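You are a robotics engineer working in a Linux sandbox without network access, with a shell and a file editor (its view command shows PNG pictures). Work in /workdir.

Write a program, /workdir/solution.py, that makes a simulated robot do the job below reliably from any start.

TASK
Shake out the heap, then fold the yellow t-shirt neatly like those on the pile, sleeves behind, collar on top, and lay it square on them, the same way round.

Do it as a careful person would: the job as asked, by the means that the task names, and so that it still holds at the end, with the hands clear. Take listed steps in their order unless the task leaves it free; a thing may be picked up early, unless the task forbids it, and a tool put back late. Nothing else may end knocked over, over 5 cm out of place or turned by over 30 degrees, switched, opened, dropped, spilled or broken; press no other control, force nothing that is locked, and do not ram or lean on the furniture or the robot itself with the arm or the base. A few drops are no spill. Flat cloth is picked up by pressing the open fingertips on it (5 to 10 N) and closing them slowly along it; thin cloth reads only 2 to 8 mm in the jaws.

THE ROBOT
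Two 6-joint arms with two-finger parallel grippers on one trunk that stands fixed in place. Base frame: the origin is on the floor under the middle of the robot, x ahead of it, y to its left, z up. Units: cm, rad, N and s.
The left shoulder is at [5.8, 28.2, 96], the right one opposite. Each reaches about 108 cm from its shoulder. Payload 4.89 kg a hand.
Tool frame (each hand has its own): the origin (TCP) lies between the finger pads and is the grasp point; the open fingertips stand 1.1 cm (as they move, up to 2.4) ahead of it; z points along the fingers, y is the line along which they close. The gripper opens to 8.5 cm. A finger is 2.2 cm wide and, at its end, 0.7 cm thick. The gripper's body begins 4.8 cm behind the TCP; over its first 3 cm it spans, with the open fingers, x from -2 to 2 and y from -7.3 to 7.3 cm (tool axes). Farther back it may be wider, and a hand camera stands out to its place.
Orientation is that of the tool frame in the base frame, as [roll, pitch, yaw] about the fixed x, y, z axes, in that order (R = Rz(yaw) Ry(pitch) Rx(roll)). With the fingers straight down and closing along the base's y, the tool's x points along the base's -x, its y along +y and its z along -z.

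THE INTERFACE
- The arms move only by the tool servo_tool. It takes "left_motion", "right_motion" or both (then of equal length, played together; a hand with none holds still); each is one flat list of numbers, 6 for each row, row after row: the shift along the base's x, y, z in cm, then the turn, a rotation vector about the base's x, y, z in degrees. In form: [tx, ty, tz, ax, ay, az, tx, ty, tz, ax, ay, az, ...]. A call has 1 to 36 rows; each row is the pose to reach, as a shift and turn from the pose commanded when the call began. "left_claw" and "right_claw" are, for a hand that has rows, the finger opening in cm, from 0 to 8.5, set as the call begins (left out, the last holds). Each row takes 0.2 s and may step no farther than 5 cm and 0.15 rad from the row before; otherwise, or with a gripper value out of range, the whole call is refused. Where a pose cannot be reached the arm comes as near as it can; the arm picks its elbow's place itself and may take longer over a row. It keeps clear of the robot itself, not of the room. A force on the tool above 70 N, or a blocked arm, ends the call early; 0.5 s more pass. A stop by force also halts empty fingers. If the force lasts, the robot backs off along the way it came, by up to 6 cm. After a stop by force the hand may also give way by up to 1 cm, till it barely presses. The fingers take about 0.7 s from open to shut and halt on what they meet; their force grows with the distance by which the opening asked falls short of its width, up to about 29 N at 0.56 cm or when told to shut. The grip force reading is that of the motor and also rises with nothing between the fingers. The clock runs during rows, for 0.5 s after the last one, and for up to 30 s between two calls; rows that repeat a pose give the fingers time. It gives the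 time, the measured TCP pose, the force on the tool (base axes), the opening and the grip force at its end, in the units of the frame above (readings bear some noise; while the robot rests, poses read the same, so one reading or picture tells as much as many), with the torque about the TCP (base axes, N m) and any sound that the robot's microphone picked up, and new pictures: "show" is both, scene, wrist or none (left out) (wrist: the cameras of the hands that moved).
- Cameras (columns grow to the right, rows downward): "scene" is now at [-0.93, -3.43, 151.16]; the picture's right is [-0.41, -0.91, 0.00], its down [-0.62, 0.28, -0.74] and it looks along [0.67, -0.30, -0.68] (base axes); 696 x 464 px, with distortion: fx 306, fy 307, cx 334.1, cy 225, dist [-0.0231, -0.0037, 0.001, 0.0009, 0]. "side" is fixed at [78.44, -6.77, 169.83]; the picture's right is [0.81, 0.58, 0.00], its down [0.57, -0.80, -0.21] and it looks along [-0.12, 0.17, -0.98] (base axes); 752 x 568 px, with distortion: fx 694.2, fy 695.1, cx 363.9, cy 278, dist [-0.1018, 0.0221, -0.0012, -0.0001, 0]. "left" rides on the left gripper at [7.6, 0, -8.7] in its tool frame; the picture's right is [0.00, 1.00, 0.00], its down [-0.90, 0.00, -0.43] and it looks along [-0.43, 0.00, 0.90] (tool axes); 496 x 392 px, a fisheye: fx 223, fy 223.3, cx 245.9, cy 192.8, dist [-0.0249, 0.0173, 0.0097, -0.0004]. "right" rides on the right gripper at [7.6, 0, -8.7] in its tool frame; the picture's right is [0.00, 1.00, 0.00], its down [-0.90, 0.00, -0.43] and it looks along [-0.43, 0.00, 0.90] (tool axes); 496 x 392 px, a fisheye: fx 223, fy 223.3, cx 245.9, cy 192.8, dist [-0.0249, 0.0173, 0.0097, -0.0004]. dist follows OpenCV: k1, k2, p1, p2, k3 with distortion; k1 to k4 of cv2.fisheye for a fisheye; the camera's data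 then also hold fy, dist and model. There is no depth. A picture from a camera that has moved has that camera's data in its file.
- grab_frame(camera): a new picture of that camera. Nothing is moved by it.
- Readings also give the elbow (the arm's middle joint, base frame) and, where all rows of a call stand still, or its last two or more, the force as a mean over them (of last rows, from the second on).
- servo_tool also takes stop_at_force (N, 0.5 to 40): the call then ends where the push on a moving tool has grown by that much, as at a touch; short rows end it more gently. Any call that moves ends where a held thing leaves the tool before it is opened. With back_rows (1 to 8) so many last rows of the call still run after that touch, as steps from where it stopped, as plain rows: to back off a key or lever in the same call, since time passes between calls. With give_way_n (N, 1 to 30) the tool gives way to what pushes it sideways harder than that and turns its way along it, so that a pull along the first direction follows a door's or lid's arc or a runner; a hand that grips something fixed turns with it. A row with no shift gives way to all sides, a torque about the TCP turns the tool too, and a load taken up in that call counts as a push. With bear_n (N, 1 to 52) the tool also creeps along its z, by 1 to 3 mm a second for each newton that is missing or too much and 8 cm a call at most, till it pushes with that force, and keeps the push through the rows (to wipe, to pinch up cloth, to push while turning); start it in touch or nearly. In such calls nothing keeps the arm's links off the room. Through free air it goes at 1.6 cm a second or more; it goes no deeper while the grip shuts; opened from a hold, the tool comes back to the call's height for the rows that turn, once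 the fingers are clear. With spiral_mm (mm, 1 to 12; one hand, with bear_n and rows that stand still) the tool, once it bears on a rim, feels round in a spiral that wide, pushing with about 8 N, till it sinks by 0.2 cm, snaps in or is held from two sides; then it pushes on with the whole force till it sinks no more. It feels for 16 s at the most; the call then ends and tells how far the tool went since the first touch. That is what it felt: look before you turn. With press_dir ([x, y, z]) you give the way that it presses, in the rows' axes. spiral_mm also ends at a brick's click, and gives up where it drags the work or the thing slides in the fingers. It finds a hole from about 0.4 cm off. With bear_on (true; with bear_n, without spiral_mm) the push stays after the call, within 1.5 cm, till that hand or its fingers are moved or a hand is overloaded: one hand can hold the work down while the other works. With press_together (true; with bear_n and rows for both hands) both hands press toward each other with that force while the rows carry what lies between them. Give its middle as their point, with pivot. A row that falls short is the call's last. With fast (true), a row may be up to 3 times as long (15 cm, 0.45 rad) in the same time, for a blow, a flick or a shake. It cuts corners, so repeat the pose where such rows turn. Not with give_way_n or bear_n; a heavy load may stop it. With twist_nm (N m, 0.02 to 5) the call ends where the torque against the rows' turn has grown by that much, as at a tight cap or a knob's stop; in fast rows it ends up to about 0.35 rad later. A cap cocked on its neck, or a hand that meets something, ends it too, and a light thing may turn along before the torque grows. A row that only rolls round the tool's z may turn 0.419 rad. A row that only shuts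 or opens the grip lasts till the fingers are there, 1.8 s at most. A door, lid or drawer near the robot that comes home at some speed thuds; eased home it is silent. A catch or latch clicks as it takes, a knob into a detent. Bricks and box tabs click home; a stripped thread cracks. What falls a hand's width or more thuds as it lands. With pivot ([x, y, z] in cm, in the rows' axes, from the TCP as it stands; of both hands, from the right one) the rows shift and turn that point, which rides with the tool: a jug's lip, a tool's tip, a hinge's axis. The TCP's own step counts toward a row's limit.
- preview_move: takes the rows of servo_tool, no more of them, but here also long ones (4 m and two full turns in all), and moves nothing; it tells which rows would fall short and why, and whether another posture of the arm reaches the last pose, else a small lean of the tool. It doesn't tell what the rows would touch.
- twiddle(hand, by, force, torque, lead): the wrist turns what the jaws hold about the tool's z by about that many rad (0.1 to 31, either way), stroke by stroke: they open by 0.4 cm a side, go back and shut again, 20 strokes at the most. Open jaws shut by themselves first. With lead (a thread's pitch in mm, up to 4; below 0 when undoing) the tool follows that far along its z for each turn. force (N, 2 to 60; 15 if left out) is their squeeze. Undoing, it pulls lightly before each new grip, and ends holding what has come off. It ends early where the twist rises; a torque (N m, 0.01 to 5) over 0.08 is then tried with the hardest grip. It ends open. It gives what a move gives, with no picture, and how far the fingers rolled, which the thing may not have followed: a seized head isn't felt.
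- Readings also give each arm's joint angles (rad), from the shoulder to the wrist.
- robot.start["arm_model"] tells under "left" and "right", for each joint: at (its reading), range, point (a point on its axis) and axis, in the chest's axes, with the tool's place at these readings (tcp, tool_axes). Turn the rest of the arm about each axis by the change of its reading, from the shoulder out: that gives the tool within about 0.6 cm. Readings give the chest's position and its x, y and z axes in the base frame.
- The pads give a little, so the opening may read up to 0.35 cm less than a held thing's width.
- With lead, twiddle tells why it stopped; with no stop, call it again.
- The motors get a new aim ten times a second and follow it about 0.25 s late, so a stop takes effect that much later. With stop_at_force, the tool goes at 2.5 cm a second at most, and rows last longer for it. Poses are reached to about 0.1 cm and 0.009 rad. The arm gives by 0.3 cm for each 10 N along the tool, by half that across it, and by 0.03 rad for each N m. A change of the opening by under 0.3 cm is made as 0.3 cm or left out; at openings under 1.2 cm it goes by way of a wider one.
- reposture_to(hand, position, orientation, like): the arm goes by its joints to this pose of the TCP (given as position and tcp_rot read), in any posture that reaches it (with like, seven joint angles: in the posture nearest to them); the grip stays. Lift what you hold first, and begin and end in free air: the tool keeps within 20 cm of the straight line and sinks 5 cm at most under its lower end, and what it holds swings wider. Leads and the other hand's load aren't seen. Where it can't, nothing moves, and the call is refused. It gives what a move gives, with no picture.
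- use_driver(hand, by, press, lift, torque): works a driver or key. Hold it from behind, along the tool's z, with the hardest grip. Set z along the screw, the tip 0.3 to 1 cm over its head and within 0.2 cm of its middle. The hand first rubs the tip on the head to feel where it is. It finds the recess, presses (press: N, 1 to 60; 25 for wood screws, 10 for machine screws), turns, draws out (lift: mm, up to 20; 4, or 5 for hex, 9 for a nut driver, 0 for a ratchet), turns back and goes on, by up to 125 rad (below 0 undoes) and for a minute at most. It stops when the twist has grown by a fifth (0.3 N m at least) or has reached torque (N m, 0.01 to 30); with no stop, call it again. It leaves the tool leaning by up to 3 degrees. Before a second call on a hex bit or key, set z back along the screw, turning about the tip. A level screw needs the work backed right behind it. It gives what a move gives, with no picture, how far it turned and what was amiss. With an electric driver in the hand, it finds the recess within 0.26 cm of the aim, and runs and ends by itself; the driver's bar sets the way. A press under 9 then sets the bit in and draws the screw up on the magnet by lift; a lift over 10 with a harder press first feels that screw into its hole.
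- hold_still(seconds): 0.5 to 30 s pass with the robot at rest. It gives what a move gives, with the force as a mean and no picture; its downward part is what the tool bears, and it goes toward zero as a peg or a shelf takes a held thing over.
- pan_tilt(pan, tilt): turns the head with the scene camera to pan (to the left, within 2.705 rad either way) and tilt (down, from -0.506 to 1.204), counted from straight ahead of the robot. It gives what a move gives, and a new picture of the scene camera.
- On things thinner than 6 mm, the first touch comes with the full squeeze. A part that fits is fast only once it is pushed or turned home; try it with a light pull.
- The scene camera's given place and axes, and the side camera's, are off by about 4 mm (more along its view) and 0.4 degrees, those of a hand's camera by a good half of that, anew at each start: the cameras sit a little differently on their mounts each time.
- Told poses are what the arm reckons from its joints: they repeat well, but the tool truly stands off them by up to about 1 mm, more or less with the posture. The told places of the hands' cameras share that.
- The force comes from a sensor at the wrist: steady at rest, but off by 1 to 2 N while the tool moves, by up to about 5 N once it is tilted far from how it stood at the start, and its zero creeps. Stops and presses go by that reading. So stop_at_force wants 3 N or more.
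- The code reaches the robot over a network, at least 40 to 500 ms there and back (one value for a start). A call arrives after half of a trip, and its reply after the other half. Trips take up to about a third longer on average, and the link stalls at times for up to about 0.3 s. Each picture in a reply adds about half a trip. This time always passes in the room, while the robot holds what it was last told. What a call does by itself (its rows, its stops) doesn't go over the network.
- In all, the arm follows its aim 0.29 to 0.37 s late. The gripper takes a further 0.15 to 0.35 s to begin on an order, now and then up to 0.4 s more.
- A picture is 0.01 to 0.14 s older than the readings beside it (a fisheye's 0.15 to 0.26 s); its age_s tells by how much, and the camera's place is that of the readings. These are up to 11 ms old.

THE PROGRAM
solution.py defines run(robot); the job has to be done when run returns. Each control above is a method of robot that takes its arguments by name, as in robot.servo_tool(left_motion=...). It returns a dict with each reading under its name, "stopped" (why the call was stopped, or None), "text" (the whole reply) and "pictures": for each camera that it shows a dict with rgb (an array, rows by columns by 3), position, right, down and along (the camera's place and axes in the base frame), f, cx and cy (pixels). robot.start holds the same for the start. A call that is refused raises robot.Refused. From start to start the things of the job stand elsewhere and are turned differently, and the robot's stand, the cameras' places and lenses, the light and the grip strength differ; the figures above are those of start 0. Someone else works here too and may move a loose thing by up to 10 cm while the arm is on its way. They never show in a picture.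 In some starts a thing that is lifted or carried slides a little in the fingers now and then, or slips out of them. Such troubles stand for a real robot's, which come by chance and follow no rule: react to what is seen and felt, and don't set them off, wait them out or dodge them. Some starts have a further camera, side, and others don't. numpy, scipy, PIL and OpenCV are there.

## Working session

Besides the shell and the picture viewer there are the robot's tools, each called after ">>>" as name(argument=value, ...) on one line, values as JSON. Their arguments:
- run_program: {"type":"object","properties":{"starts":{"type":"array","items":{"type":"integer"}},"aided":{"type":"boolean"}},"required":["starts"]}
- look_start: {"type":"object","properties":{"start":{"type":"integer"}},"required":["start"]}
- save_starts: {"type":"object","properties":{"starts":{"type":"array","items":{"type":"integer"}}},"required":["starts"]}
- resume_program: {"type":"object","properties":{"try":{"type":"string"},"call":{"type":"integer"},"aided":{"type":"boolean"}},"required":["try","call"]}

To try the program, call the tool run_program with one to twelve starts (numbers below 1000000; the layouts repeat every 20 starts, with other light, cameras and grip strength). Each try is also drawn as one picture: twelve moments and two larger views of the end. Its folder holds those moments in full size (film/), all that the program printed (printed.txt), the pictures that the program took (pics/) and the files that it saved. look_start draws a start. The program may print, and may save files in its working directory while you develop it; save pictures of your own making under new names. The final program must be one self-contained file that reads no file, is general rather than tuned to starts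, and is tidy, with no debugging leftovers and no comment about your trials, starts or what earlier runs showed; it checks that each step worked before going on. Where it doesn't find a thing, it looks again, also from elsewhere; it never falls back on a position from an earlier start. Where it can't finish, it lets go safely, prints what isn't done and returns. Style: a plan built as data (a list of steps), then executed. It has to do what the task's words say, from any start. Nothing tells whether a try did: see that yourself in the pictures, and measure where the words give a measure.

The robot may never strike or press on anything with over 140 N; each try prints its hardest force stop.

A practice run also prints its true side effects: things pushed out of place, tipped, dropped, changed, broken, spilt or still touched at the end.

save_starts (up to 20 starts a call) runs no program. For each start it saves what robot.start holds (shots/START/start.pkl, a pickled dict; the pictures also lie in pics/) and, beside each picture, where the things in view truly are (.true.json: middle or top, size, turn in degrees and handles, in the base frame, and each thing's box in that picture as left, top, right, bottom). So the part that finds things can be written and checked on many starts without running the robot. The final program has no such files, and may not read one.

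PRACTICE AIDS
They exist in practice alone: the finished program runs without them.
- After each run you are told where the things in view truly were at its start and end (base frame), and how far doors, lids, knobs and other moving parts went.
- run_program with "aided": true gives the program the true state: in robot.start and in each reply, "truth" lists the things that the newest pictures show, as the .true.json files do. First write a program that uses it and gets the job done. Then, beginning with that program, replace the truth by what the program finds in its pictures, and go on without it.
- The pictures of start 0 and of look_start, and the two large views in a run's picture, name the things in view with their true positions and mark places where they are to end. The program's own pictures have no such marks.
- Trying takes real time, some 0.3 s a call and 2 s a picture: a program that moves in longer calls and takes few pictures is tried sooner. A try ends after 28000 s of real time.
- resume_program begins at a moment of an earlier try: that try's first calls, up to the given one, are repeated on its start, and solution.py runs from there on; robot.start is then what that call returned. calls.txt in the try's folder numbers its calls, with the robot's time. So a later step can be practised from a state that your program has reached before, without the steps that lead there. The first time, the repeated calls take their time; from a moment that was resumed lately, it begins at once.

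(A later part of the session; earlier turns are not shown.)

```bash
cd /workdir && cat src/e_see.py
```

```text
# ---------------------------------------------------------------- looking

USUAL_TABLE = 75.0
LOOKOUTS = ((52, 25), (48, -12), (48, 65), (72, 20))


def find_board(sights):
    """The points of the blue board that lies under something yellow."""
    grid = sights[0].grid
    azure, yellow = (np.any([getattr(sight, colour) for sight in sights], 0) for colour in ("azure", "yellow"))
    rims = [azure & (grid.depth(piece) > -5) for piece in grid.pieces(yellow, 80)]
    rim = max(rims, key=np.sum, default=azure & False)
    pieces = grid.pieces(rim, 3)
    return grid.points[np.any(pieces, 0)] if pieces and grid.area(rim) > 15 else None


def find_level(pictures, grid, heights, chosen):
    """The height at which two pictures agree best on the cells that `chosen` picks from each."""
    def likeness(height):
        sights = [Sight(grid, picture, height) for picture in pictures]
        cells = ndimage.binary_erosion(chosen(sights[0]) & chosen(sights[1]), iterations=3)
        a, b = ((sight.tint - cv2.GaussianBlur(sight.tint, (0, 0), 2.0))[cells] * [1, 1, 0.5] for sight in sights)
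        return (a * b).sum() / np.sqrt((a * a).sum() * (b * b).sum() + 1e-9)

    rough = max(heights, key=likeness)
    return max(rough + np.arange(-0.8, 0.9, 0.2), key=likeness)


def find_edge(sights, start, way, stretch):
    """How far from a point the table goes on in a direction, judged along a stretch across it."""
    steps = np.arange(0.0, 100.0, 0.5)
    lines = start + steps[:, None, None] * way + np.arange(*stretch, 1.0)[:, None] * across(way)
    strength, known = np.zeros(len(steps)), np.zeros(len(steps), bool)
    for sight in sights:
        grid = sight.grid
        plain = grid.at(grid.depth(sight.seen & ~sight.yellow & ~sight.azure), lines) > 2
        change = np.dstack([grid.at(layer, lines + way) - grid.at(layer, lines - way)
                            for layer in (sight.red, sight.blue, 0.3 * sight.light)])
        for k in np.flatnonzero(plain.sum(1) >= 20):
            along = length(ndimage.uniform_filter1d(change[k, plain[k]], 5, axis=0))
            strength[k], known[k] = max(strength[k], np.percentile(along, 30)), True
    found = np.flatnonzero(strength > 0.075)
    if len(found):
        return steps[found[0] + strength[found[0]:found[0] + 5].argmax()]
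    return steps[known].max() if known.any() else 0.0


def survey(pictures, centre):
    """The room, from two pictures of one camera on either side of the pile and one of the other."""
    def bare(sight):
        return sight.seen & (sight.grid.depth(sight.yellow | sight.azure) < -1.5)

    def cloth(sight):
        return sight.seen & (sight.grid.depth(sight.yellow) > -2.5) & (length(sight.grid.points - centre) < 17)

    height = find_level(pictures[:2], Grid(centre, 48, 1.5), USUAL_TABLE + np.arange(-12, 12.5, 1.0), bare)
    points = find_board([Sight(Grid(centre, 36, 4), picture, height + 0.7) for picture in pictures[:2]])
    if points is None:
        raise Setback("the pile is not to be seen")
    board, size = rectangle(points, 0.0)
    centre = board.origin
    top = find_level(pictures[:2], Grid(centre, 20, 3), height + np.arange(1.0, 16.0, 0.8), cloth)
    grid = Grid(centre + [20, 25], 95, 2)
    sights = [Sight(grid, picture, height) for picture in pictures]
    rim = size.max() / 2
    front, back, right, left = (
        centre[axis] + sign * (rim + find_edge(sights, centre + sign * rim * way, sign * way, stretch))
        for axis, sign, way, stretch in ((0, -1, heading(0), (-45, 25)), (0, 1, heading(0), (-25, 45)),
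                                         (1, -1, heading(90), (-12, 50)), (1, 1, heading(90), (-50, 12))))
    room = Room(height, front, back, right, left, board, size, top + 1.2, np.zeros((0, 2)))
    odd = np.any([sight.seen & ((sight.blue - sight.red > 0.35) | (sight.light < -1.0))
                  & (grid.depth(sight.yellow) < -6) for sight in sights[:2]], 0)
    odd &= (room.inside(grid.points) > 3) & (room.off_pile(grid.points) > 4)
    for piece in grid.pieces(ndimage.binary_closing(odd, iterations=4), 12):
        room.clutter = np.vstack([room.clutter, spaced(grid.outline(piece), 4.0)])
    return room, sights


@dataclass
class Top:
    """The top of the pile, in the board's frame."""
    bounds: np.ndarray   # its lowest and its highest coordinates
    bulk: np.ndarray     # the same for its edges without what sticks out
    mark: np.ndarray     # where its print is, if that shows


class Eyes:
    """Takes the hands' cameras to where they see something."""

    def __init__(self, body):
        self.body = body
        self.mounts = {}
        for hand in HANDS:
            picture, back = body.state["pictures"][hand], body.turn(hand).inv()
            self.mounts[hand] = (back.apply(picture["position"] - np.array(body.state[hand + "_position"])),
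                                 back.apply([picture[axis] for axis in ("right", "down", "along")]))

    def picture(self, hand):
        """The picture of a hand's camera that came with the last reply."""
        picture = self.body.state["pictures"][hand]
        return dict(picture, opening=self.body.width(hand), ground=ground_tint(picture))

    def from_above(self, places):
        """Pictures from hands that hang high over places on the table."""
        goals = {hand: self.body.arms[hand].least_lean([*place, USUAL_TABLE + 46, 0, 0, 0])
                 for hand, place in places.items()}
        self.body.transit(goals, claw=8.5, rest=1, show="wrist")
        return [self.picture(hand) for hand in places]

    def find_room(self):
        picture = self.picture("left")
        for lookout in (*LOOKOUTS, None):
            points = find_board([Sight(Grid(picture["position"], 70, 2), picture, USUAL_TABLE)])
            if points is not None:
                break
            if lookout is None:
                raise Setback("the pile is not to be seen")
            picture, = self.from_above({"left": lookout})
        centre = (points.min(0) + points.max(0)) / 2
        pictures = self.from_above({"left": centre + [-2, -20]})
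        pictures += self.from_above({"left": centre + [12, 26], "right": centre + [10, -24]})
        self.body.room, sights = survey(pictures, centre)
        return sights

    def look(self, points, height, distance, over=None):
        """A picture of points at a height, from as nearly over a place (or their middle) as can be."""
        body = self.body
        centre = (points.min(0) + points.max(0)) / 2 if over is None else over
        best = None
        for hand, arm in body.arms.items():
            azimuth = arm.azimuth(centre)
            out, aside, rise, yaw = lattice(np.arange(-20, 13, 4.0), [-8, 0, 8], [0, 5, 10, 15], np.arange(-90, 91, 45)).T
            places = Frame(centre, azimuth).out(np.column_stack([aside, out]))
            poses = arm.least_lean(np.column_stack([places, height + distance + rise, azimuth + yaw, 0 * places]))
            axes = np.stack(tool_axes(poses), 1)
            eyes = poses[:, :3] + self.mounts[hand][0] @ axes
            offsets = (at_height(points, height) - eyes[:, None]) @ np.swapaxes(self.mounts[hand][1] @ axes, 1, 2)
            gaps = np.minimum.reduce([arm.wrist(poses)[3], body.room.clearance(*arm.balls(poses)), body.apart(
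                *(poses if other == hand else body.parked(other) for other in HANDS)) - 1])
            cost = 500 * np.maximum(0.03 - in_view(lens(offsets)).min(1), 0) + length(eyes[:, :2] - centre)
            cost += 0.5 * rise + 0.06 * abs(yaw) + 1e3 * (gaps < 0)
            if best is None or cost.min() < best[0]:
                best = cost.min(), hand, poses[cost.argmin()]
        body.transit({best[1]: best[2]}, claw=8.5, rest=1, show="wrist")
        return self.picture(best[1])

    def cloth_in(self, sight):
        """The largest piece of yellow cloth that lies beside the pile, with its print."""
        room, grid = self.body.room, sight.grid
        pile = sight.shadow_of(room.board.out(box(room.board_size)), room.pile_top)
        pieces = grid.pieces(sight.yellow & ~pile & (room.inside(grid.points) > -12), 70)
        if not pieces:
            return None
        return ndimage.binary_fill_holes(ndimage.binary_closing(pieces[0], iterations=2))

    def pile_moved(self, picture):
        """Whether a picture shows the board outside its known place; if so it is found anew."""
        room = self.body.room
        grid = Grid(room.board.origin, 32, 4)
        off = room.off_pile(grid.points)
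        if grid.area(Sight(grid, picture, room.height + 1.1).azure & (off > 1.5) & (off < 10)) < 15:
            return False
        picture = self.look(room.board.out(box(room.board_size + 16)), room.height, 42)
        points = find_board([Sight(grid, picture, room.height + 1.1)])
        if points is not None:
            board, size = rectangle(points, room.board.yaw)
            if abs(size - room.board_size).max() < 3.0:
                room.board = board
        return True

    def find_shirt(self, outline):
        """Looks where the shirt should be, and elsewhere till the whole of it is in view.

        Gives None if there is no cloth beside the pile."""
        room, shirt = self.body.room, None
        places = [[(room.front + room.back) / 2, y] for y in np.linspace(room.right + 20, min(room.left - 20, 95), 3)]
        for attempt in range(7):
            picture = self.look(outline, room.height, 26 + 4 * min(attempt, 3))
            self.pile_moved(picture)
            grid = Grid((outline.min(0) + outline.max(0)) / 2, 48, 4)
            sight = Sight(grid, picture, room.height + 0.9)
            mask = self.cloth_in(sight)
            if mask is not None:
                shirt = Shirt(sight, mask)
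                if grid.depth(np.pad(sight.seen[1:-1, 1:-1], 1))[mask].min() > 0.7:
                    break
                outline = spaced(grid.outline(grid.depth(mask) > -5), 6.0)
            elif places:
                outline = places.pop(0) + box([60, 60])
            else:
                break
        return shirt

    def view_pile(self, rise, margin, *places):
        """Measures the pile, up to a margin round its board and at a height over its top.

        Each part is taken from the picture that was made most nearly over it."""
        room = self.body.room
        for _ in range(3):
            outline, height = room.board.out(box(room.board_size + 6)), room.pile_top + rise
            pictures = [self.look(outline, height, 26, room.board.out(place)) for place in places]
            if not self.pile_moved(pictures[-1]):
                break
        grid = Grid(room.board.origin, 30, 5)
        sights = [Sight(grid, picture, height) for picture in pictures]
        nearest = np.argmin([length(grid.points - sight.picture["position"][:2]) + 1e3 * ~sight.seen
                             for sight in sights], 0)
        yellow = np.choose(nearest, [sight.yellow for sight in sights]) & (room.off_pile(grid.points) < margin)
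        pieces = [piece for piece in grid.pieces(grid.opened(yellow, 0.3), 100)
                  if room.off_pile(grid.points[piece].mean(0)) < 0]
        if not pieces:
            raise Setback("the pile is not to be seen")
        mark, _ = find_print(sights[0], grid.fill(grid.points[pieces[0]]))
        cloth = room.board.into(grid.points[pieces[0]])
        lines = [(cloth[:, axis], np.round(cloth[:, 1 - axis])) for axis in (0, 1)]
        bulk = [[np.median([end(values[line == k]) for k in np.unique(line)]) for values, line in lines]
                for end in (np.min, np.max)]
        return Top(np.array([cloth.min(0), cloth.max(0)]), np.array(bulk), mark if mark is None else room.board.into(mark))

    def still_there(self, shirt, hand, point):
        """Whether a hand that hangs over a point sees the cloth there as it lay."""
        grid = Grid(point, 7, 3)
        sight = Sight(grid, self.picture(hand), self.body.room.height + 0.9)
        cells = sight.seen & (shirt.within(grid.points) > 1.0) & (length(grid.points - point) < 7)
        return grid.area(cells) < 6 or sight.yellow[cells].mean() > 0.55
```

```bash
cd /workdir && cat src/f_act.py
```

```text
# ---------------------------------------------------------------- handling cloth

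PRESS = 7.0      # N on the open fingertips
HOLDING = 0.12   # the least opening with cloth in the fingers
STACK = 0.52     # the least opening with all layers of a folded strip in them
TIPS = 2.8       # how high the TCP is when the fingertips touch


def middle_of(marks):
    return np.mean(list(marks.values()), 0)


def line_of(marks):
    return marks["left"] - marks["right"] if len(marks) == 2 else 1e-6 * heading(0.0)


@dataclass
class Move:
    """Pinching the cloth, lifting it and laying it down so that it takes the shape of a model."""
    points: np.ndarray        # where to pinch
    closings: list            # the headings along which the fingers close
    marks: np.ndarray         # the same points in the model
    outline: np.ndarray       # the model's outline
    course: list              # the hands' way down: how far back over the cloth, and how high
    carry: float = 0.0        # the height to which it is lifted; none if part of it stays where it lies
    sequel: object = None     # how awkward the next move is, given a map from the model to the table
    target: Frame = None      # where the model is to lie, if that is not left free
    level: float = 0.0        # how high above the table the cloth lies
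    opening: float = 4.0
    stacked: bool = False     # whether the layers under the top one must be in the fingers too
    swerve: float = None      # if it is doubled over on the table: the share of the turn that is made meanwhile
    slide: tuple = (0.0, 0.0)  # shift of the hands while they close
    stretch: float = 0.0      # how much wider than the marks the hands go: till taut, if the cloth hangs free
    shake: bool = False
    pace: float = 3.3         # cm a row while laying
    cost: float = 0.0


@dataclass
class Way:
    """How a move is made."""
    pinches: dict        # the hands' poses as they take the cloth
    marks: dict          # what they hold, in the model
    centre: np.ndarray   # where they end
    angle: float         # the heading from the right hand to the left one there
    span: float          # their distance

    def ends(self):
        return self.centre + np.outer([0.5, -0.5], self.span * heading(self.angle))

    def place(self):
        """Where the model comes to lie."""
        turn = Frame([0, 0], self.angle - bearing(line_of(self.marks)) + 90)
        return Frame(self.centre - turn.out(middle_of(self.marks)), turn.yaw)

    def trail(self, move):
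        """The direction in which the cloth trails from the hands' line."""
        inward = np.mean(move.outline, 0) - middle_of(self.marks)
        return np.sign(across(line_of(self.marks)) @ inward) * across(heading(self.angle))


class Hands:
    """Plans and makes moves."""

    def __init__(self, body, eyes):
        self.body, self.eyes, self.room = body, eyes, body.room
        self.touches = []

    def strain(self, hand, points, height, most_lean):
        """The cost of taking a hand to points: a little for leaning, much for being out of reach."""
        reach = [self.body.arms[hand].reach(points, self.room.height + TIPS + height, lean) for lean in (0, most_lean)]
        wall = points[..., 0] - self.room.back + 5.5
        crowding = sum((32 - length(points - arm.base[:2])).clip(0) for other, arm in self.body.arms.items() if other != hand)
        return 8 / (height + 10) * (1 - reach[0]).clip(0) + 10 * (np.maximum(1 - reach[1], wall)).clip(0) + crowding

    def crossing(self, left, right):
        """The cost of one hand standing in the way of the other arm."""
        cost = 0.0
        for arm, own, other in zip(self.body.arms.values(), (left, right), (right, left)):
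            off = 90 + wrap(arm.side * (bearing(other - own) - arm.azimuth(own)) + 90)
            cost = cost + 0.04 * (60 - off).clip(0) + 0.6 * (22 - off).clip(0)
        return cost

    def effort(self, left, right, either_way=False):
        """How awkward it is to pinch at two points."""
        cost = self.strain("left", left, 0, 42) + self.strain("right", right, 0, 42) + self.crossing(left, right)
        return np.minimum(cost, self.effort(right, left)) if either_way else cost

    def places(self, move, marks, angles=None):
        """Where the hands can end a move: cost, their centre, and the heading from the right to the left one."""
        room, middle, along = self.room, middle_of(marks), bearing(line_of(marks))
        if move.target is not None:
            return [(0.0, move.target.out(middle), 90 + wrap(move.target.yaw + along - 180))]
        if angles is None:
            angles = np.arange(-22.5, 203, 7.5) if len(marks) == 2 else np.arange(-180, 180, 10.0)
        centres = lattice(np.arange(room.front + 2, room.back - 5, 2.0), np.arange(room.right + 2, room.left, 2.0))
        centres = centres[np.min([self.strain(hand, centres, 0, 60) for hand in marks], 0) < 40]
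        grid = Grid([room.back - 40, room.right + 70], 130, 1)
        things, edges = room.off_things(grid.points), room.inside(grid.points)
        rim = spaced(move.outline, 3.5)
        outline = np.vstack([rim, (rim[::4] + rim.mean(0)) / 2])
        found = []
        for angle in angles:
            way = Way({}, marks, np.zeros(2), angle, 0.0)
            place, (back, height) = way.place(), move.course[0]
            ends = {hand: centres + place.out(mark) for hand, mark in marks.items()}
            cost = sum(self.strain(hand, end, 2, 60) + self.strain(hand, end + back * way.trail(move), height, 80)
                       + 15 * (-room.inside(end)).clip(0) for hand, end in ends.items())
            cost += 0.5 * self.crossing(ends["left"], ends["right"]) if len(marks) == 2 else 0.0
            best = np.argsort(cost)[:700]
            cost, spots = cost[best], centres[best]
            cells = grid.cells(spots[:, None] + place.out(outline)).round().astype(int).clip(0, grid.size - 1)
            gap, over = things[cells[..., 0], cells[..., 1]].min(1), (2 - edges[cells[..., 0], cells[..., 1]]).clip(0)
            cost += np.interp(gap, [-20, 0.5, 3.5, 8], [200, 12, 1.5, 0])
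            cost += np.interp(over.mean(1), [0, 0.8, 2, 20], [0, 8, 60, 2000]) + 0.8 * over.max(1)
            if move.sequel:
                cost += move.sequel(lambda point: spots + place.out(point))
            found += [(cost[k], spots[k], angle) for k in np.argsort(cost)[[0, 6]]]
        return sorted(found, key=lambda place: place[0])[:8]

    def pinches(self, move, points, yaws):
        """Poses whose fingertips touch points, and what they cost in lean and twist."""
        body, height = self.body, self.room.height + move.level + TIPS + 0.1
        poses = body.stances({hand: [*point, height] for hand, point in points.items()}, yaws,
                             3.0 if move.stacked else 1.2, dict.fromkeys(points, 0.0))
        for pose in poses.values():
            pose[:2] -= 1.6 * np.sin(np.radians(length(pose[4:]))) * unit(pose[4:])
        cost = sum(0.12 * abs(pose[3] - yaws[hand]) + 0.06 * length(pose[4:]) for hand, pose in poses.items())
        return poses, cost + 20 * max(-body.course_margin([body.above(poses, 9), poses]), 0)

    def grasps(self, move):
        """Which hand can take which point and how it is turned: marks, poses and cost."""
        count = len(move.points)
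        for hands in itertools.permutations(HANDS, count):
            points = dict(zip(hands, self.room.onto_table(move.points)))
            if sum(self.strain(hand, point, 0, 48) for hand, point in points.items()) > 60:
                continue
            azimuths = {hand: self.body.arms[hand].azimuth(point) for hand, point in points.items()}
            choices = []
            for flips in itertools.product((90, -90), repeat=count):
                yaws = {hand: azimuths[hand] + wrap(closing + flip - azimuths[hand])
                        for hand, closing, flip in zip(hands, move.closings, flips)}
                poses, cost = self.pinches(move, points, yaws)
                if cost < 40:
                    choices.append((poses, cost))
            if choices:
                yield dict(zip(hands, np.asarray(move.marks, float))), choices

    @staticmethod
    def line(poses):
        """The centre of the hands and the heading from the right one to the left."""
        places = [pose[:2] for pose in poses.values()]
        if len(poses) == 1:
            return places[0], next(iter(poses.values()))[3]
        return np.mean(places, 0), 90 + wrap(bearing(poses["left"][:2] - poses["right"][:2]) - 90)

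    def holding(self, move, way, centre, angle, height, span):
        """The poses of the hands that hold the cloth, each turned with their line as far as it can.

        On stacked cloth they also keep their lean, as a change of it would swing the layers askew."""
        turn = angle - self.line(way.pinches)[1]
        points = {hand: [*(centre + self.body.arms[hand].side * span / 2 * heading(angle)),
                         self.room.height + TIPS + height] for hand in way.pinches}
        yaws = {hand: pose[3] + turn for hand, pose in way.pinches.items()}
        if move.stacked:
            sways = {hand: pose[4:] @ heading(pose[3]) for hand, pose in way.pinches.items()}
            return self.body.stances(points, yaws, 2.0, sways)
        return self.body.stances(points, yaws, 0.4 if height > 15 else 0.9)

    def doubling(self, move, way):
        """Key poses that double a strip over and trail it round to the start of its course, with its ends on the table."""
        centre, angle = self.line(way.pinches)
        count = int(abs(way.angle - angle) / 20) + 2
        angles = np.linspace(angle + move.swerve * (way.angle - angle), way.angle, count)
        trails = np.array([replace(way, angle=turned).trail(move) for turned in angles])
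        tails = np.linspace(centre - 11 * trails[0], way.centre + (move.course[0][0] + 10) * trails[-1], count)
        stages = [(centre, angle, 7.0), (centre, angle, move.carry)]
        stages += [(middle, turned, move.carry - 3) for middle, turned in zip(tails - 10 * trails, angles)]
        return [self.holding(move, way, *stage, way.span) for stage in stages]

    def lifting(self, move, way):
        """Key poses from the pinch to where the cloth hangs, over the place that it is to take."""
        if not move.carry:
            return []
        if move.swerve is not None:
            return self.doubling(move, way)
        centre, angle = self.line(way.pinches)
        span = 2 * length(next(iter(way.pinches.values()))[:2] - centre)
        back = move.course[0][0] * (0.6 if move.shake or move.stretch else 1.0)
        shift = way.centre + back * way.trail(move) - centre
        first = next((share for share in (0.0, 0.25, 0.5) if all(self.body.arms[hand].reach(
            pose[:2] + share * shift, pose[2] + move.carry, 50) > 0 for hand, pose in way.pinches.items())), 0.7)
        stages = [(0.1 * first, 0.0, move.level + 7.0), (first, 0.0, 0.9 * move.carry)]
        stages += [(first + (1 - first) * share, share, move.carry)
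                   for share in np.linspace(0, 1, int(abs(way.angle - angle) / 25) + 2)[1:]]
        return [self.holding(move, way, centre + moved * shift, angle + turned * (way.angle - angle), height, span)
                for moved, turned, height in stages]

    def laying(self, move, way):
        return [self.holding(move, way, way.centre + back * way.trail(move), way.angle, height, way.span)
                for back, height in move.course]

    def margin(self, move, way, *before):
        """The least room that the arms have from some key poses on, till they have laid the cloth and left it."""
        keys = [*before, *self.laying(move, way)]
        return self.body.course_margin([*keys, self.body.above(keys[-1], 9.0)])

    def make_room(self, move, way):
        """Chooses the end of a move anew, if the hands' real distance leaves no room for them there."""
        if self.margin(move, way) > -0.6:
            return way
        middle, scale = middle_of(way.marks), way.span / length(line_of(way.marks))
        marks = {hand: middle + scale * (mark - middle) for hand, mark in way.marks.items()}
        ways = [(cost, replace(way, centre=centre, angle=angle))
                for cost, centre, angle in self.places(move, marks, way.angle + np.arange(-15, 16, 7.5))]
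        return min(ways, key=lambda trial: trial[0] + 25 * max(-self.margin(move, trial[1]), 0))[1]

    def plan(self, moves):
        """The easiest of some moves and the way to make it, or None if the arms can make none."""
        options = []
        for move in moves:
            for marks, choices in self.grasps(move):
                for (cost, centre, angle), (poses, strain) in itertools.product(self.places(move, marks), choices):
                    turn = angle - self.line(poses)[1]
                    for hand, pose in poses.items():
                        arm = self.body.arms[hand]
                        roll = max(abs(pose[3] - arm.azimuth(pose)), abs(pose[3] + turn - arm.azimuth(centre)))
                        strain += 0.01 * roll + 0.15 * max(roll - 130, 0)
                    way = Way(poses, marks, centre, angle, length(line_of(marks)))
                    options.append((move.cost + cost + strain + 0.015 * abs(turn), move, way))
        best = None
        for cost, move, way in sorted(options, key=lambda option: option[0])[:14]:
            if best is not None and cost > best[0] - 1:
                break
            margin = self.margin(move, way, way.pinches, *self.lifting(move, way))
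            cost += 25 * max(-margin, 0)
            if margin > -1.2 and (best is None or cost < best[0]):
                best = cost, move, way
        return best and best[1:]

    def pinch(self, move, poses, force):
        """From just above, presses the open fingertips on the cloth and closes them along it."""
        body, room = self.body, self.room
        bias = np.mean([body.state[hand + "_ft_force"][2] for hand in poses])
        press = dict(bear_n=float(np.clip(force + bias, 3, 12)), press_dir=[0, 0, -1])
        known = self.touches and not move.level
        body.go([body.above(poses, 0.0 if known else 1.4)], step=3.2)
        body.nudge(poses, rows=2 if known else 8, **press)
        body.nudge(poses, move.slide if any(move.slide) else 0.3 * heading(move.closings[0]), rows=6, claw=0.0, **press)
        felt = [body.pose(hand)[2] - TIPS for hand in poses if body.state[hand + "_ft_force"][2] - bias > 3]
        self.touches += [height for height in felt if abs(height - room.height) < 1.5]
        if self.touches:
            height = np.percentile(self.touches, 30) - 0.1
            room.pile_top += height - room.height
            room.height = height

    def bite_deeper(self, move, poses):
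        """Lifted a little, the pinched cloth draws the layers under it into a ridge; the fingers take that anew."""
        body = self.body
        for bite, rise in enumerate((3.0, 1.7)):
            body.go([body.above(poses, rise)], step=1.5)
            if bite and min(body.width(hand) for hand in poses) > STACK:
                return
            body.nudge(poses, claw=move.opening - 0.5)
            self.pinch(move, poses, PRESS - 2)

    def held(self):
        return [hand for hand in HANDS if HOLDING < self.body.width(hand) < 2.0]

    def check_grip(self, hands):
        if set(hands) - set(self.held()):
            raise Setback("the cloth is not in the fingers")

    def pull_taut(self, most):
        """Moves the hands apart till the cloth between them is taut; gives the distance to keep."""
        body = self.body
        poses = body.poses()
        line = poses["left"][:2] - poses["right"][:2]
        shift = max(most - length(line), 1.0) / 2 * np.array([*unit(line), 0, 0, 0, 0])
        keys = {hand: [body.arms[hand].least_lean(pose + body.arms[hand].side * shift)] for hand, pose in poses.items()}
        body.play(body.route(keys, step=max(length(shift) / 35, 0.45)), stop_at_force=3.5)
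        return length(body.pose("left")[:2] - body.pose("right")[:2]) - 1.0

    def shake(self, hands):
        poses = self.body.poses(hands)
        centre, angle = self.line(poses)
        way = across(heading(angle)) if len(poses) == 2 else unit(centre)
        swing = np.array([*(-6.0 * np.sign(way @ centre) * way), -3.5, 0, 0, 0])
        beats = np.array([1, 2, 1, 0, 1, 2, 1, 0, 1, 0, 0])[:, None]
        for size in (1.0, 0.5):
            rows = {hand: pose + size * beats * swing for hand, pose in poses.items()}
            if self.body.margin(rows) > -0.5:
                self.body.play(rows, fast=True)
                return

    def let_go(self, hands, opening):
        if hands:
            self.body.nudge(hands, claw=opening)
            with suppress(Setback):
                self.body.go([self.body.above(self.body.poses(hands), 9.0)])

    def lay(self, move, way):
        keys = self.laying(move, way)
        if move.carry:
            self.body.go(keys[:1], step=1.3 * move.pace, rest=2)
            self.check_grip(way.pinches)
        self.body.go(keys[bool(move.carry):], step=move.pace)
        self.let_go(way.pinches, move.opening)

    def make(self, shirt, move, way):
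        """Makes a move, checking that the cloth is where it was seen and is in the fingers; gives the way taken."""
        body, hands = self.body, list(way.pinches)
        body.transit(body.above(way.pinches, 9.0), claw=move.opening, rest=1, show="wrist")
        if shirt and not all(self.eyes.still_there(shirt, hand, pose[:2]) for hand, pose in way.pinches.items()):
            raise Setback("the shirt has been moved")
        self.pinch(move, way.pinches, PRESS)
        if move.stacked:
            self.bite_deeper(move, way.pinches)
        self.check_grip(hands)
        if move.carry:
            body.go(self.lifting(move, way), step=1.35 * move.pace)
            self.check_grip(hands)
        way = replace(way, span=way.span + move.stretch)
        if move.stretch and move.carry:
            way = self.make_room(move, replace(way, span=self.pull_taut(way.span)))
        if move.shake:
            self.shake(hands)
            self.check_grip(hands)
        self.lay(move, way)
        return way
```

```bash
cd /workdir && cat src/g_job.py
```

```text
# ---------------------------------------------------------------- the job

FOLD = np.array([10.1, 10.2])  # how far from the middle the strip's edges are to lie, at the hem and at the collar
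TOP_HALF = 24.0                # from the collar's tips to where the strip is folded
GRIP_INSET = 3.4               # from the strip's edges to the hands that lift it
CONE = np.array([(0, -2), (9, 20), (8, 44), (-9, 44), (-10, 20)])
FLAT = mirrored([(17.6, 0), (17.6, 26), (20, 34), (14, 44), (6, 48)])
MOST_MOVES = 30
MOST_LAYINGS = 4


def trailing(run, drop):
    """The course that lays out cloth which hangs down by `drop` over a distance `run`."""
    return [(run, drop + 1), (run - 3, run - 1), (5, 5.2), (0, 1.2)]


def sideslip(middle, way, target):
    """How much too far the ends of a doubled strip would be dragged sideways or back on their way to a target.

    The hands set out from its middle along the heading `way`."""
    shift = target.out([0, 37]) - middle - 11 * heading(way)
    ways = heading(way + np.linspace(0, wrap(target.yaw + 180 - way), 5))
    return (length(shift[..., None, :] - (shift @ ways.T).clip(0)[..., None] * ways).min(-1) - 10).clip(0)


def folding_effort(hands, place):
    """How awkward tucking the sides and lifting the strip are, with the shirt at a place."""
    tucks = [hands.effort(place(np.array([side * 9, 43])), place(np.array([side * 10, 2])), True) for side in SIDES]
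    middle, hem, board = place(np.array([0, 23])), place(np.zeros(2)), hands.room.board
    slip = sideslip(middle, bearing(hem - middle).mean(), Frame(board.out([0, -8]), board.yaw))
    cramp = hands.strain("left", place(np.array([-11, 23])), 0, 0)
    return tucks, hands.effort(place(np.array([-8, 23])), place(np.array([8, 23]))) + 0.2 * (slip.clip(0, 40) + cramp)


def draping(hands, point, closing, **details):
    """One hand lifts the shirt, shakes it and drapes it at full length."""
    def sequel(place):
        return hands.effort(place(np.array([0, 41])), place(np.zeros(2)))

    return Move(np.array([point]), [closing], np.zeros((1, 2)), CONE, trailing(48, 50), 56.0, sequel,
                shake=True, pace=3.5, **details)


def flattening(hands, points, closing, marks, run, **details):
    """Both hands lift the shirt by one end, shake it and lay it face up."""
    def sequel(place):
        tucks, lift = folding_effort(hands, place)
        return 1.5 * np.minimum(*tucks) + 0.2 * lift

    return Move(points, [closing] * 2, marks, FLAT, trailing(run, 45), 52, sequel, stretch=7, shake=True, **details)


def shake_out(job, shirt):
    """One hand takes an end that sticks out of the heap."""
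    tips = shirt.tips() + [(corner, -20.0) for corner in shirt.corners()]
    ranked = sorted(tips, key=lambda tip: 0.5 * tip[0][0] - min(tip[1], 2.5))
    ranked = [tip for tip, _ in ranked if job.room.off_pile(tip) > 2.5]
    first = job.missed % max(len(ranked), 1)
    return [draping(job.hands, tip + 1.7 * unit(shirt.centre - tip), bearing(shirt.centre - tip) + 90, cost=40.0 * rank)
            for rank, tip in enumerate((ranked[first:] + ranked[:first])[:3])]


def spread(job, shirt):
    """Both hands take the ends of the draped shirt, or two corners of a half open one that they did not just hold."""
    corners = shirt.corners()
    if length(corners[0] - corners[1]) < 33:
        return []

    def sequel(place):
        return 0.7 * job.hands.effort(place(np.array([-16, 1])), place(np.array([16, 1])))

    def holding(ends, half, outline, run, drop, cost):
        points, inwards = zip(*(shirt.inset(end, 1.8) for end in ends))
        return Move(np.array(points), np.add(inwards, 90), np.array([(-half, 34), (half, 34)]), mirrored(outline),
                    trailing(run, drop), drop + 8, sequel, stretch=55 - 2 * half, shake=True, cost=cost)

    if shirt.area < 800 and job.tried[1] == job.missed:
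        ends = sorted(corners[:2], key=lambda end: -(end - shirt.centre) @ across(shirt.centre))
        return [holding(ends, 25, [(17.6, 0), (17.6, 28), (27, 31), (27, 36)], run, 34, 34 - run) for run in (34, 29)]
    return [holding(ends, 22, [(19, -2), (25, 36)], 36, 42, 0) for ends in itertools.permutations(corners, 2)
            if length(ends[0] - ends[1]) > 15 and length(np.array(ends)[:, None] - job.let_go).min(1).max() > 9]


def lay_flat(job, shirt):
    """Both hands take the corners of the hem. To turn the shirt over they pinch along the hem, which leaves no lip."""
    if shirt.skirt is None:
        return []
    face = -1 if shirt.print is None and shirt.skirt.into(shirt.outline)[:, 1].max() > 41 else 1
    points = np.array([shirt.inset(corner, 2.4)[0] for corner in shirt.hem_corners(shirt.skirt)])
    marks = np.array([(face * side * 15.8, 1.7) for side in SIDES])
    closing = bearing(points[0] - points[1]) + 90 * (face > 0)
    return [flattening(job.hands, points, closing, marks, run, cost=cost) for run, cost in ((45, 0), (41, 25))]


def tucked(shirt, side):
    """Whether a side of a flat shirt is folded under along a straight line at the right place."""
    line, bulge = shirt.edge(side)
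    return bulge < 1.3 and (abs(line - FOLD) < [3.3, 2.1]).all()


def fold_line(shirt, side, distances):
    """Where to pinch near hem and shoulder, as nearly at distances from the middle as there is cloth."""
    spots = []
    for end, level in enumerate((2.4, shirt.size - 4.6)):
        present = side * shirt.extent(shirt.front, level, 0)[int(side > 0)][0]
        aside = side * min(distances[end], present - 1.0)
        spots.append((aside, shirt.extent(shirt.front, aside, 1)[end][0] + (2.2, -2.4)[end]))
    spots = np.array(spots)
    return spots if spots[0, 1] < 6.5 and spots[1, 1] > shirt.size - 8 and min(side * spots[:, 0]) > 6.0 else None


def tuck_first_side(job, shirt):
    """Lifted along the fold and laid down again, the shirt drags that side and its sleeve under itself."""
    moves = []
    for side in SIDES if shirt.front else ():
        wanted = FOLD - 0.5
        marks = fold_line(shirt, side, wanted)
        if marks is None:
            continue

        def sequel(place, side=side):
            tucks, lift = folding_effort(job.hands, place)
            return tucks[SIDES.index(-side)] + 1.3 * lift

        outline = np.array([(11, 0), (10, 46), (6, 48), (-6, 48), (-22, 39), (-22, 29), (-17.6, 27), (-17.6, 0)])
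        course = [(29, 35), (24, 22), (14, 9), (10, 4.5), (5, 3.2), (0, 1.0)]
        cost = 8.0 * (shirt.edge(side)[1] < 1.3) + (wanted - side * marks[:, 0]) @ [10, 30]
        moves.append(Move(shirt.front.out(marks), [shirt.front.yaw + 90] * 2, marks, outline * [side, 1], course, 42.0,
                          sequel, opening=4.8, stretch=5.5, pace=2.6, cost=cost))
    return moves


def tuck_second_side(job, shirt):
    """The other fold is lifted just enough for its side to swing under."""
    moves = []
    for side in SIDES if shirt.front else ():
        wanted = FOLD - [0.7, 0.3] * (shirt.edge(-side)[0] - FOLD) + 0.1
        line, bulge = shirt.edge(side)
        spots = fold_line(shirt, side, wanted)
        if tucked(shirt, -side) and (line - wanted).max() + bulge > 2.0 and spots is not None:
            outline = mirrored([(FOLD[0], 0), (FOLD[1], SHIRT_LENGTH)])
            course = [(4.0, 6), (14.8, 15.0), (12.0, 8.7), (9.0, 4.5), (4.3, 3.2), (0, 1.0)]
            moves.append(Move(shirt.front.out(spots), [shirt.front.yaw + 90] * 2, spots - [1.1 * side, 0], outline,
                              course, target=shirt.front, opening=3.8, slide=tuple(-1.7 * side * shirt.front.axes[0]),
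                              stretch=2.0, pace=2.2))
    return moves


def fold_onto_pile(job, shirt):
    """Lifted by its middle, the strip folds in half; it is trailed onto the pile with the chest up.

    Its sides stay in best if its ends never leave the table, so it hangs free only where that cannot be done."""
    if not (shirt.front and all(tucked(shirt, side) for side in SIDES)):
        return []
    left, right = (shirt.edge(side)[0] for side in (-1, 1))
    excess = left + right - 2 * FOLD
    if excess.max() > 2.6 or excess.min() < -2.0 or abs(left - right)[1] > 3.0:
        return []
    job.measure_pile()
    hem, collar = shirt.front.out(np.column_stack([(right - left) / 2, [0, shirt.size]]))
    strip = Frame(collar - TOP_HALF * unit(collar - hem), bearing(collar - hem))
    marks = np.outer([-1, 1], [np.mean([left, right]) - GRIP_INSET, 0])
    rise = job.room.pile_top - job.room.height
    high, low = np.array([[(24.5, 25), (22, 20), (13, 12), (4.5, 4.8), (0, 1.9)],
                          [(27, 13.5 - rise), (20, 9.5), (13, 8.5), (4.5, 4.8), (0, 1.9)]]) + [0, rise]
    hanging = Move(strip.out(marks), [strip.yaw] * 2, marks, box([20, 24]) + [0, 9], high, 26 + rise,
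                   target=Frame(job.pile.out([0, -8.0]), job.pile.yaw), opening=5.0, stacked=True, pace=2.3, cost=30)
    moves = [hanging]
    for swerve in (0.0, 0.35):
        way = strip.yaw + 180 + swerve * wrap(job.pile.yaw - strip.yaw)
        cost = 40 * swerve + 2 * sideslip(strip.origin, way, hanging.target)
        moves.append(replace(hanging, course=low, carry=16.0, swerve=swerve, cost=cost))
    return moves


def take_back_by_shoulders(job):
    """A shirt that has come to lie badly on the pile is lifted off by its shoulders and laid flat."""
    if job.result is None:
        return []
    across_it, up = job.pile.into(job.room.board.out(job.result.bounds)).T
    marks = np.array([(-7.5, 44.0), (7.5, 44.0)])
    points = job.pile.out(marks + [across_it.mean(), up.max() - SHIRT_LENGTH])
    return [flattening(job.hands, points, job.pile.yaw, marks, 45, level=job.room.pile_top - job.room.height + 0.8)]


def take_back(job):
    """One hand takes the shirt off the pile, each time by another spot."""
    room = job.room
    spot = np.roll([(6, 5), (0, -6), (-6, 5)], job.missed, 0)[0]
    return [draping(job.hands, room.board.out(spot), room.board.yaw + turn, level=room.pile_top - room.height + 0.8)
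            for turn in (0, 90)]


@dataclass
class Step:
    name: str
    moves: object           # the moves that would do this step; none if the shirt is not ready for it
    tries: int              # how often it is tried before the job goes back to an earlier step
    off_pile: object = None  # the moves that do it if the shirt lies on the pile


PLAN = [
    Step("shake out the heap", shake_out, MOST_MOVES, take_back),
    Step("spread the shirt", spread, 5),
    Step("lay it flat, face up", lay_flat, 3, take_back_by_shoulders),
    Step("fold one side and its sleeve behind", tuck_first_side, 4),
    Step("fold the other side behind", tuck_second_side, 2),
    Step("fold it in half onto the pile", fold_onto_pile, 3),
]


class Job:
    """Works through the plan: after each move a look at the shirt tells which step it is ready for."""

    def __init__(self, robot):
        self.body = Body(robot)
        self.eyes = Eyes(self.body)
        self.room = self.hands = self.pile = self.model = self.result = None
        self.tried = [0] * len(PLAN)
        self.reached = self.missed = self.layings = 0
        self.let_go = None

    def begin(self):
        """Finds the table, the pile and the heap."""
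        sights = self.eyes.find_room()
        self.room, self.hands = self.body.room, Hands(self.body, self.eyes)
        found = [(sight.grid, self.eyes.cloth_in(sight)) for sight in sights]
        middles = [grid.points[mask].mean(0) for grid, mask in found if mask is not None]
        return (np.median(middles, 0) if middles else self.room.board.origin + [30, 0]) + box([32, 32])

    def measure_pile(self):
        """Finds the middle of the pile's top shirt and which way its collar points."""
        self.model = self.eyes.view_pile(-0.6, 0.5, (0, 0))
        middle, board = self.model.bounds.mean(0), self.room.board
        turned = self.model.mark is not None and self.model.mark[1] > middle[1]
        self.pile = Frame(board.out(middle), board.yaw + 180 * turned)

    def choose(self, shirt):
        """The latest step of the plan that the shirt is ready for and that the arms can do."""
        if shirt is None and self.let_go is None:
            raise Setback("the heap is not to be seen")
        for number, step in reversed(list(enumerate(PLAN[:1] if self.let_go is None else PLAN))):
            if self.tried[number] < step.tries and (shirt or step.off_pile):
                choice = self.hands.plan(step.moves(self, shirt) if shirt else step.off_pile(self))
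                if choice:
                    return number, *choice
        raise Setback("the shirt is out of reach")

    def recover(self):
        """After a setback the hands let go; cloth that still hangs from one is draped on the table first."""
        body, hands, outline = self.body, self.hands, None
        hanging = [hand for hand in hands.held() if body.pose(hand)[2] > self.room.height + 12][:1]
        hands.let_go([hand for hand in HANDS if hand not in hanging and body.width(hand) < 6.0], 4.0)
        for hand in hanging:
            pose = body.pose(hand)
            move = draping(hands, pose[:2], pose[3] + 90)
            marks = {hand: move.marks[0]}
            way = Way({hand: pose}, marks, *hands.places(move, marks)[0][1:], 0.0)
            outline, self.let_go, self.tried[1:] = way.place().out(move.outline), way.ends(), [0] * (len(PLAN) - 1)
            try:
                body.transit(hands.lifting(move, way)[-1])
                hands.lay(move, way)
            except Setback:
                hands.let_go([hand], 4.0)
        return outline

    def lies_well(self):
        """Whether the shirt lies square within the pile's edges, with nothing sticking out and its print like theirs."""
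        corners = self.room.board.into(self.pile.out([(-9, 7), (9, 7)]))
        model, top = self.model, self.eyes.view_pile(1.5, 12, *corners)
        self.result, outward = top, np.array([[-1], [1]])
        beyond, jutting = outward * (top.bounds - model.bounds), outward * (top.bounds - top.bulk)
        if top.mark is None or (model.mark is not None and length(top.mark - model.mark) > 4.0):
            return False
        return (beyond < [2.4, 2.9]).all() and (beyond.sum(0) < [3.0, 3.8]).all() and (jutting < [1.5, 2.2]).all()

    def work(self):
        outline = self.begin()
        for _ in range(MOST_MOVES):
            try:
                shirt = self.eyes.find_shirt(outline)
                outline = spaced(shirt.outline, 6.0) if shirt else outline
                self.reached, move, way = self.choose(shirt)
                self.tried[self.reached:] = [self.tried[self.reached] + 1] + [0] * (len(PLAN) - self.reached - 1)
                way = self.hands.make(shirt, move, way)
                self.missed, self.let_go, outline = 0, way.ends(), way.place().out(move.outline)
                if self.reached == len(PLAN) - 1:
                    self.tried, self.layings = [0] * len(PLAN), self.layings + 1
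                    if self.lies_well():
                        return True
                    if self.layings == MOST_LAYINGS:
                        break
            except Setback as setback:
                print(f"{PLAN[self.reached].name}: {setback}")
                self.missed += 1
                draped = self.recover()
                outline = outline if draped is None else draped
                if self.missed > 5:
                    break
        return False


def run(robot):
    job = Job(robot)
    try:
        if job.work():
            return
    except Setback as setback:
        print(setback)
    print("Not done:", "; ".join(step.name for step in PLAN[job.reached:]))
```

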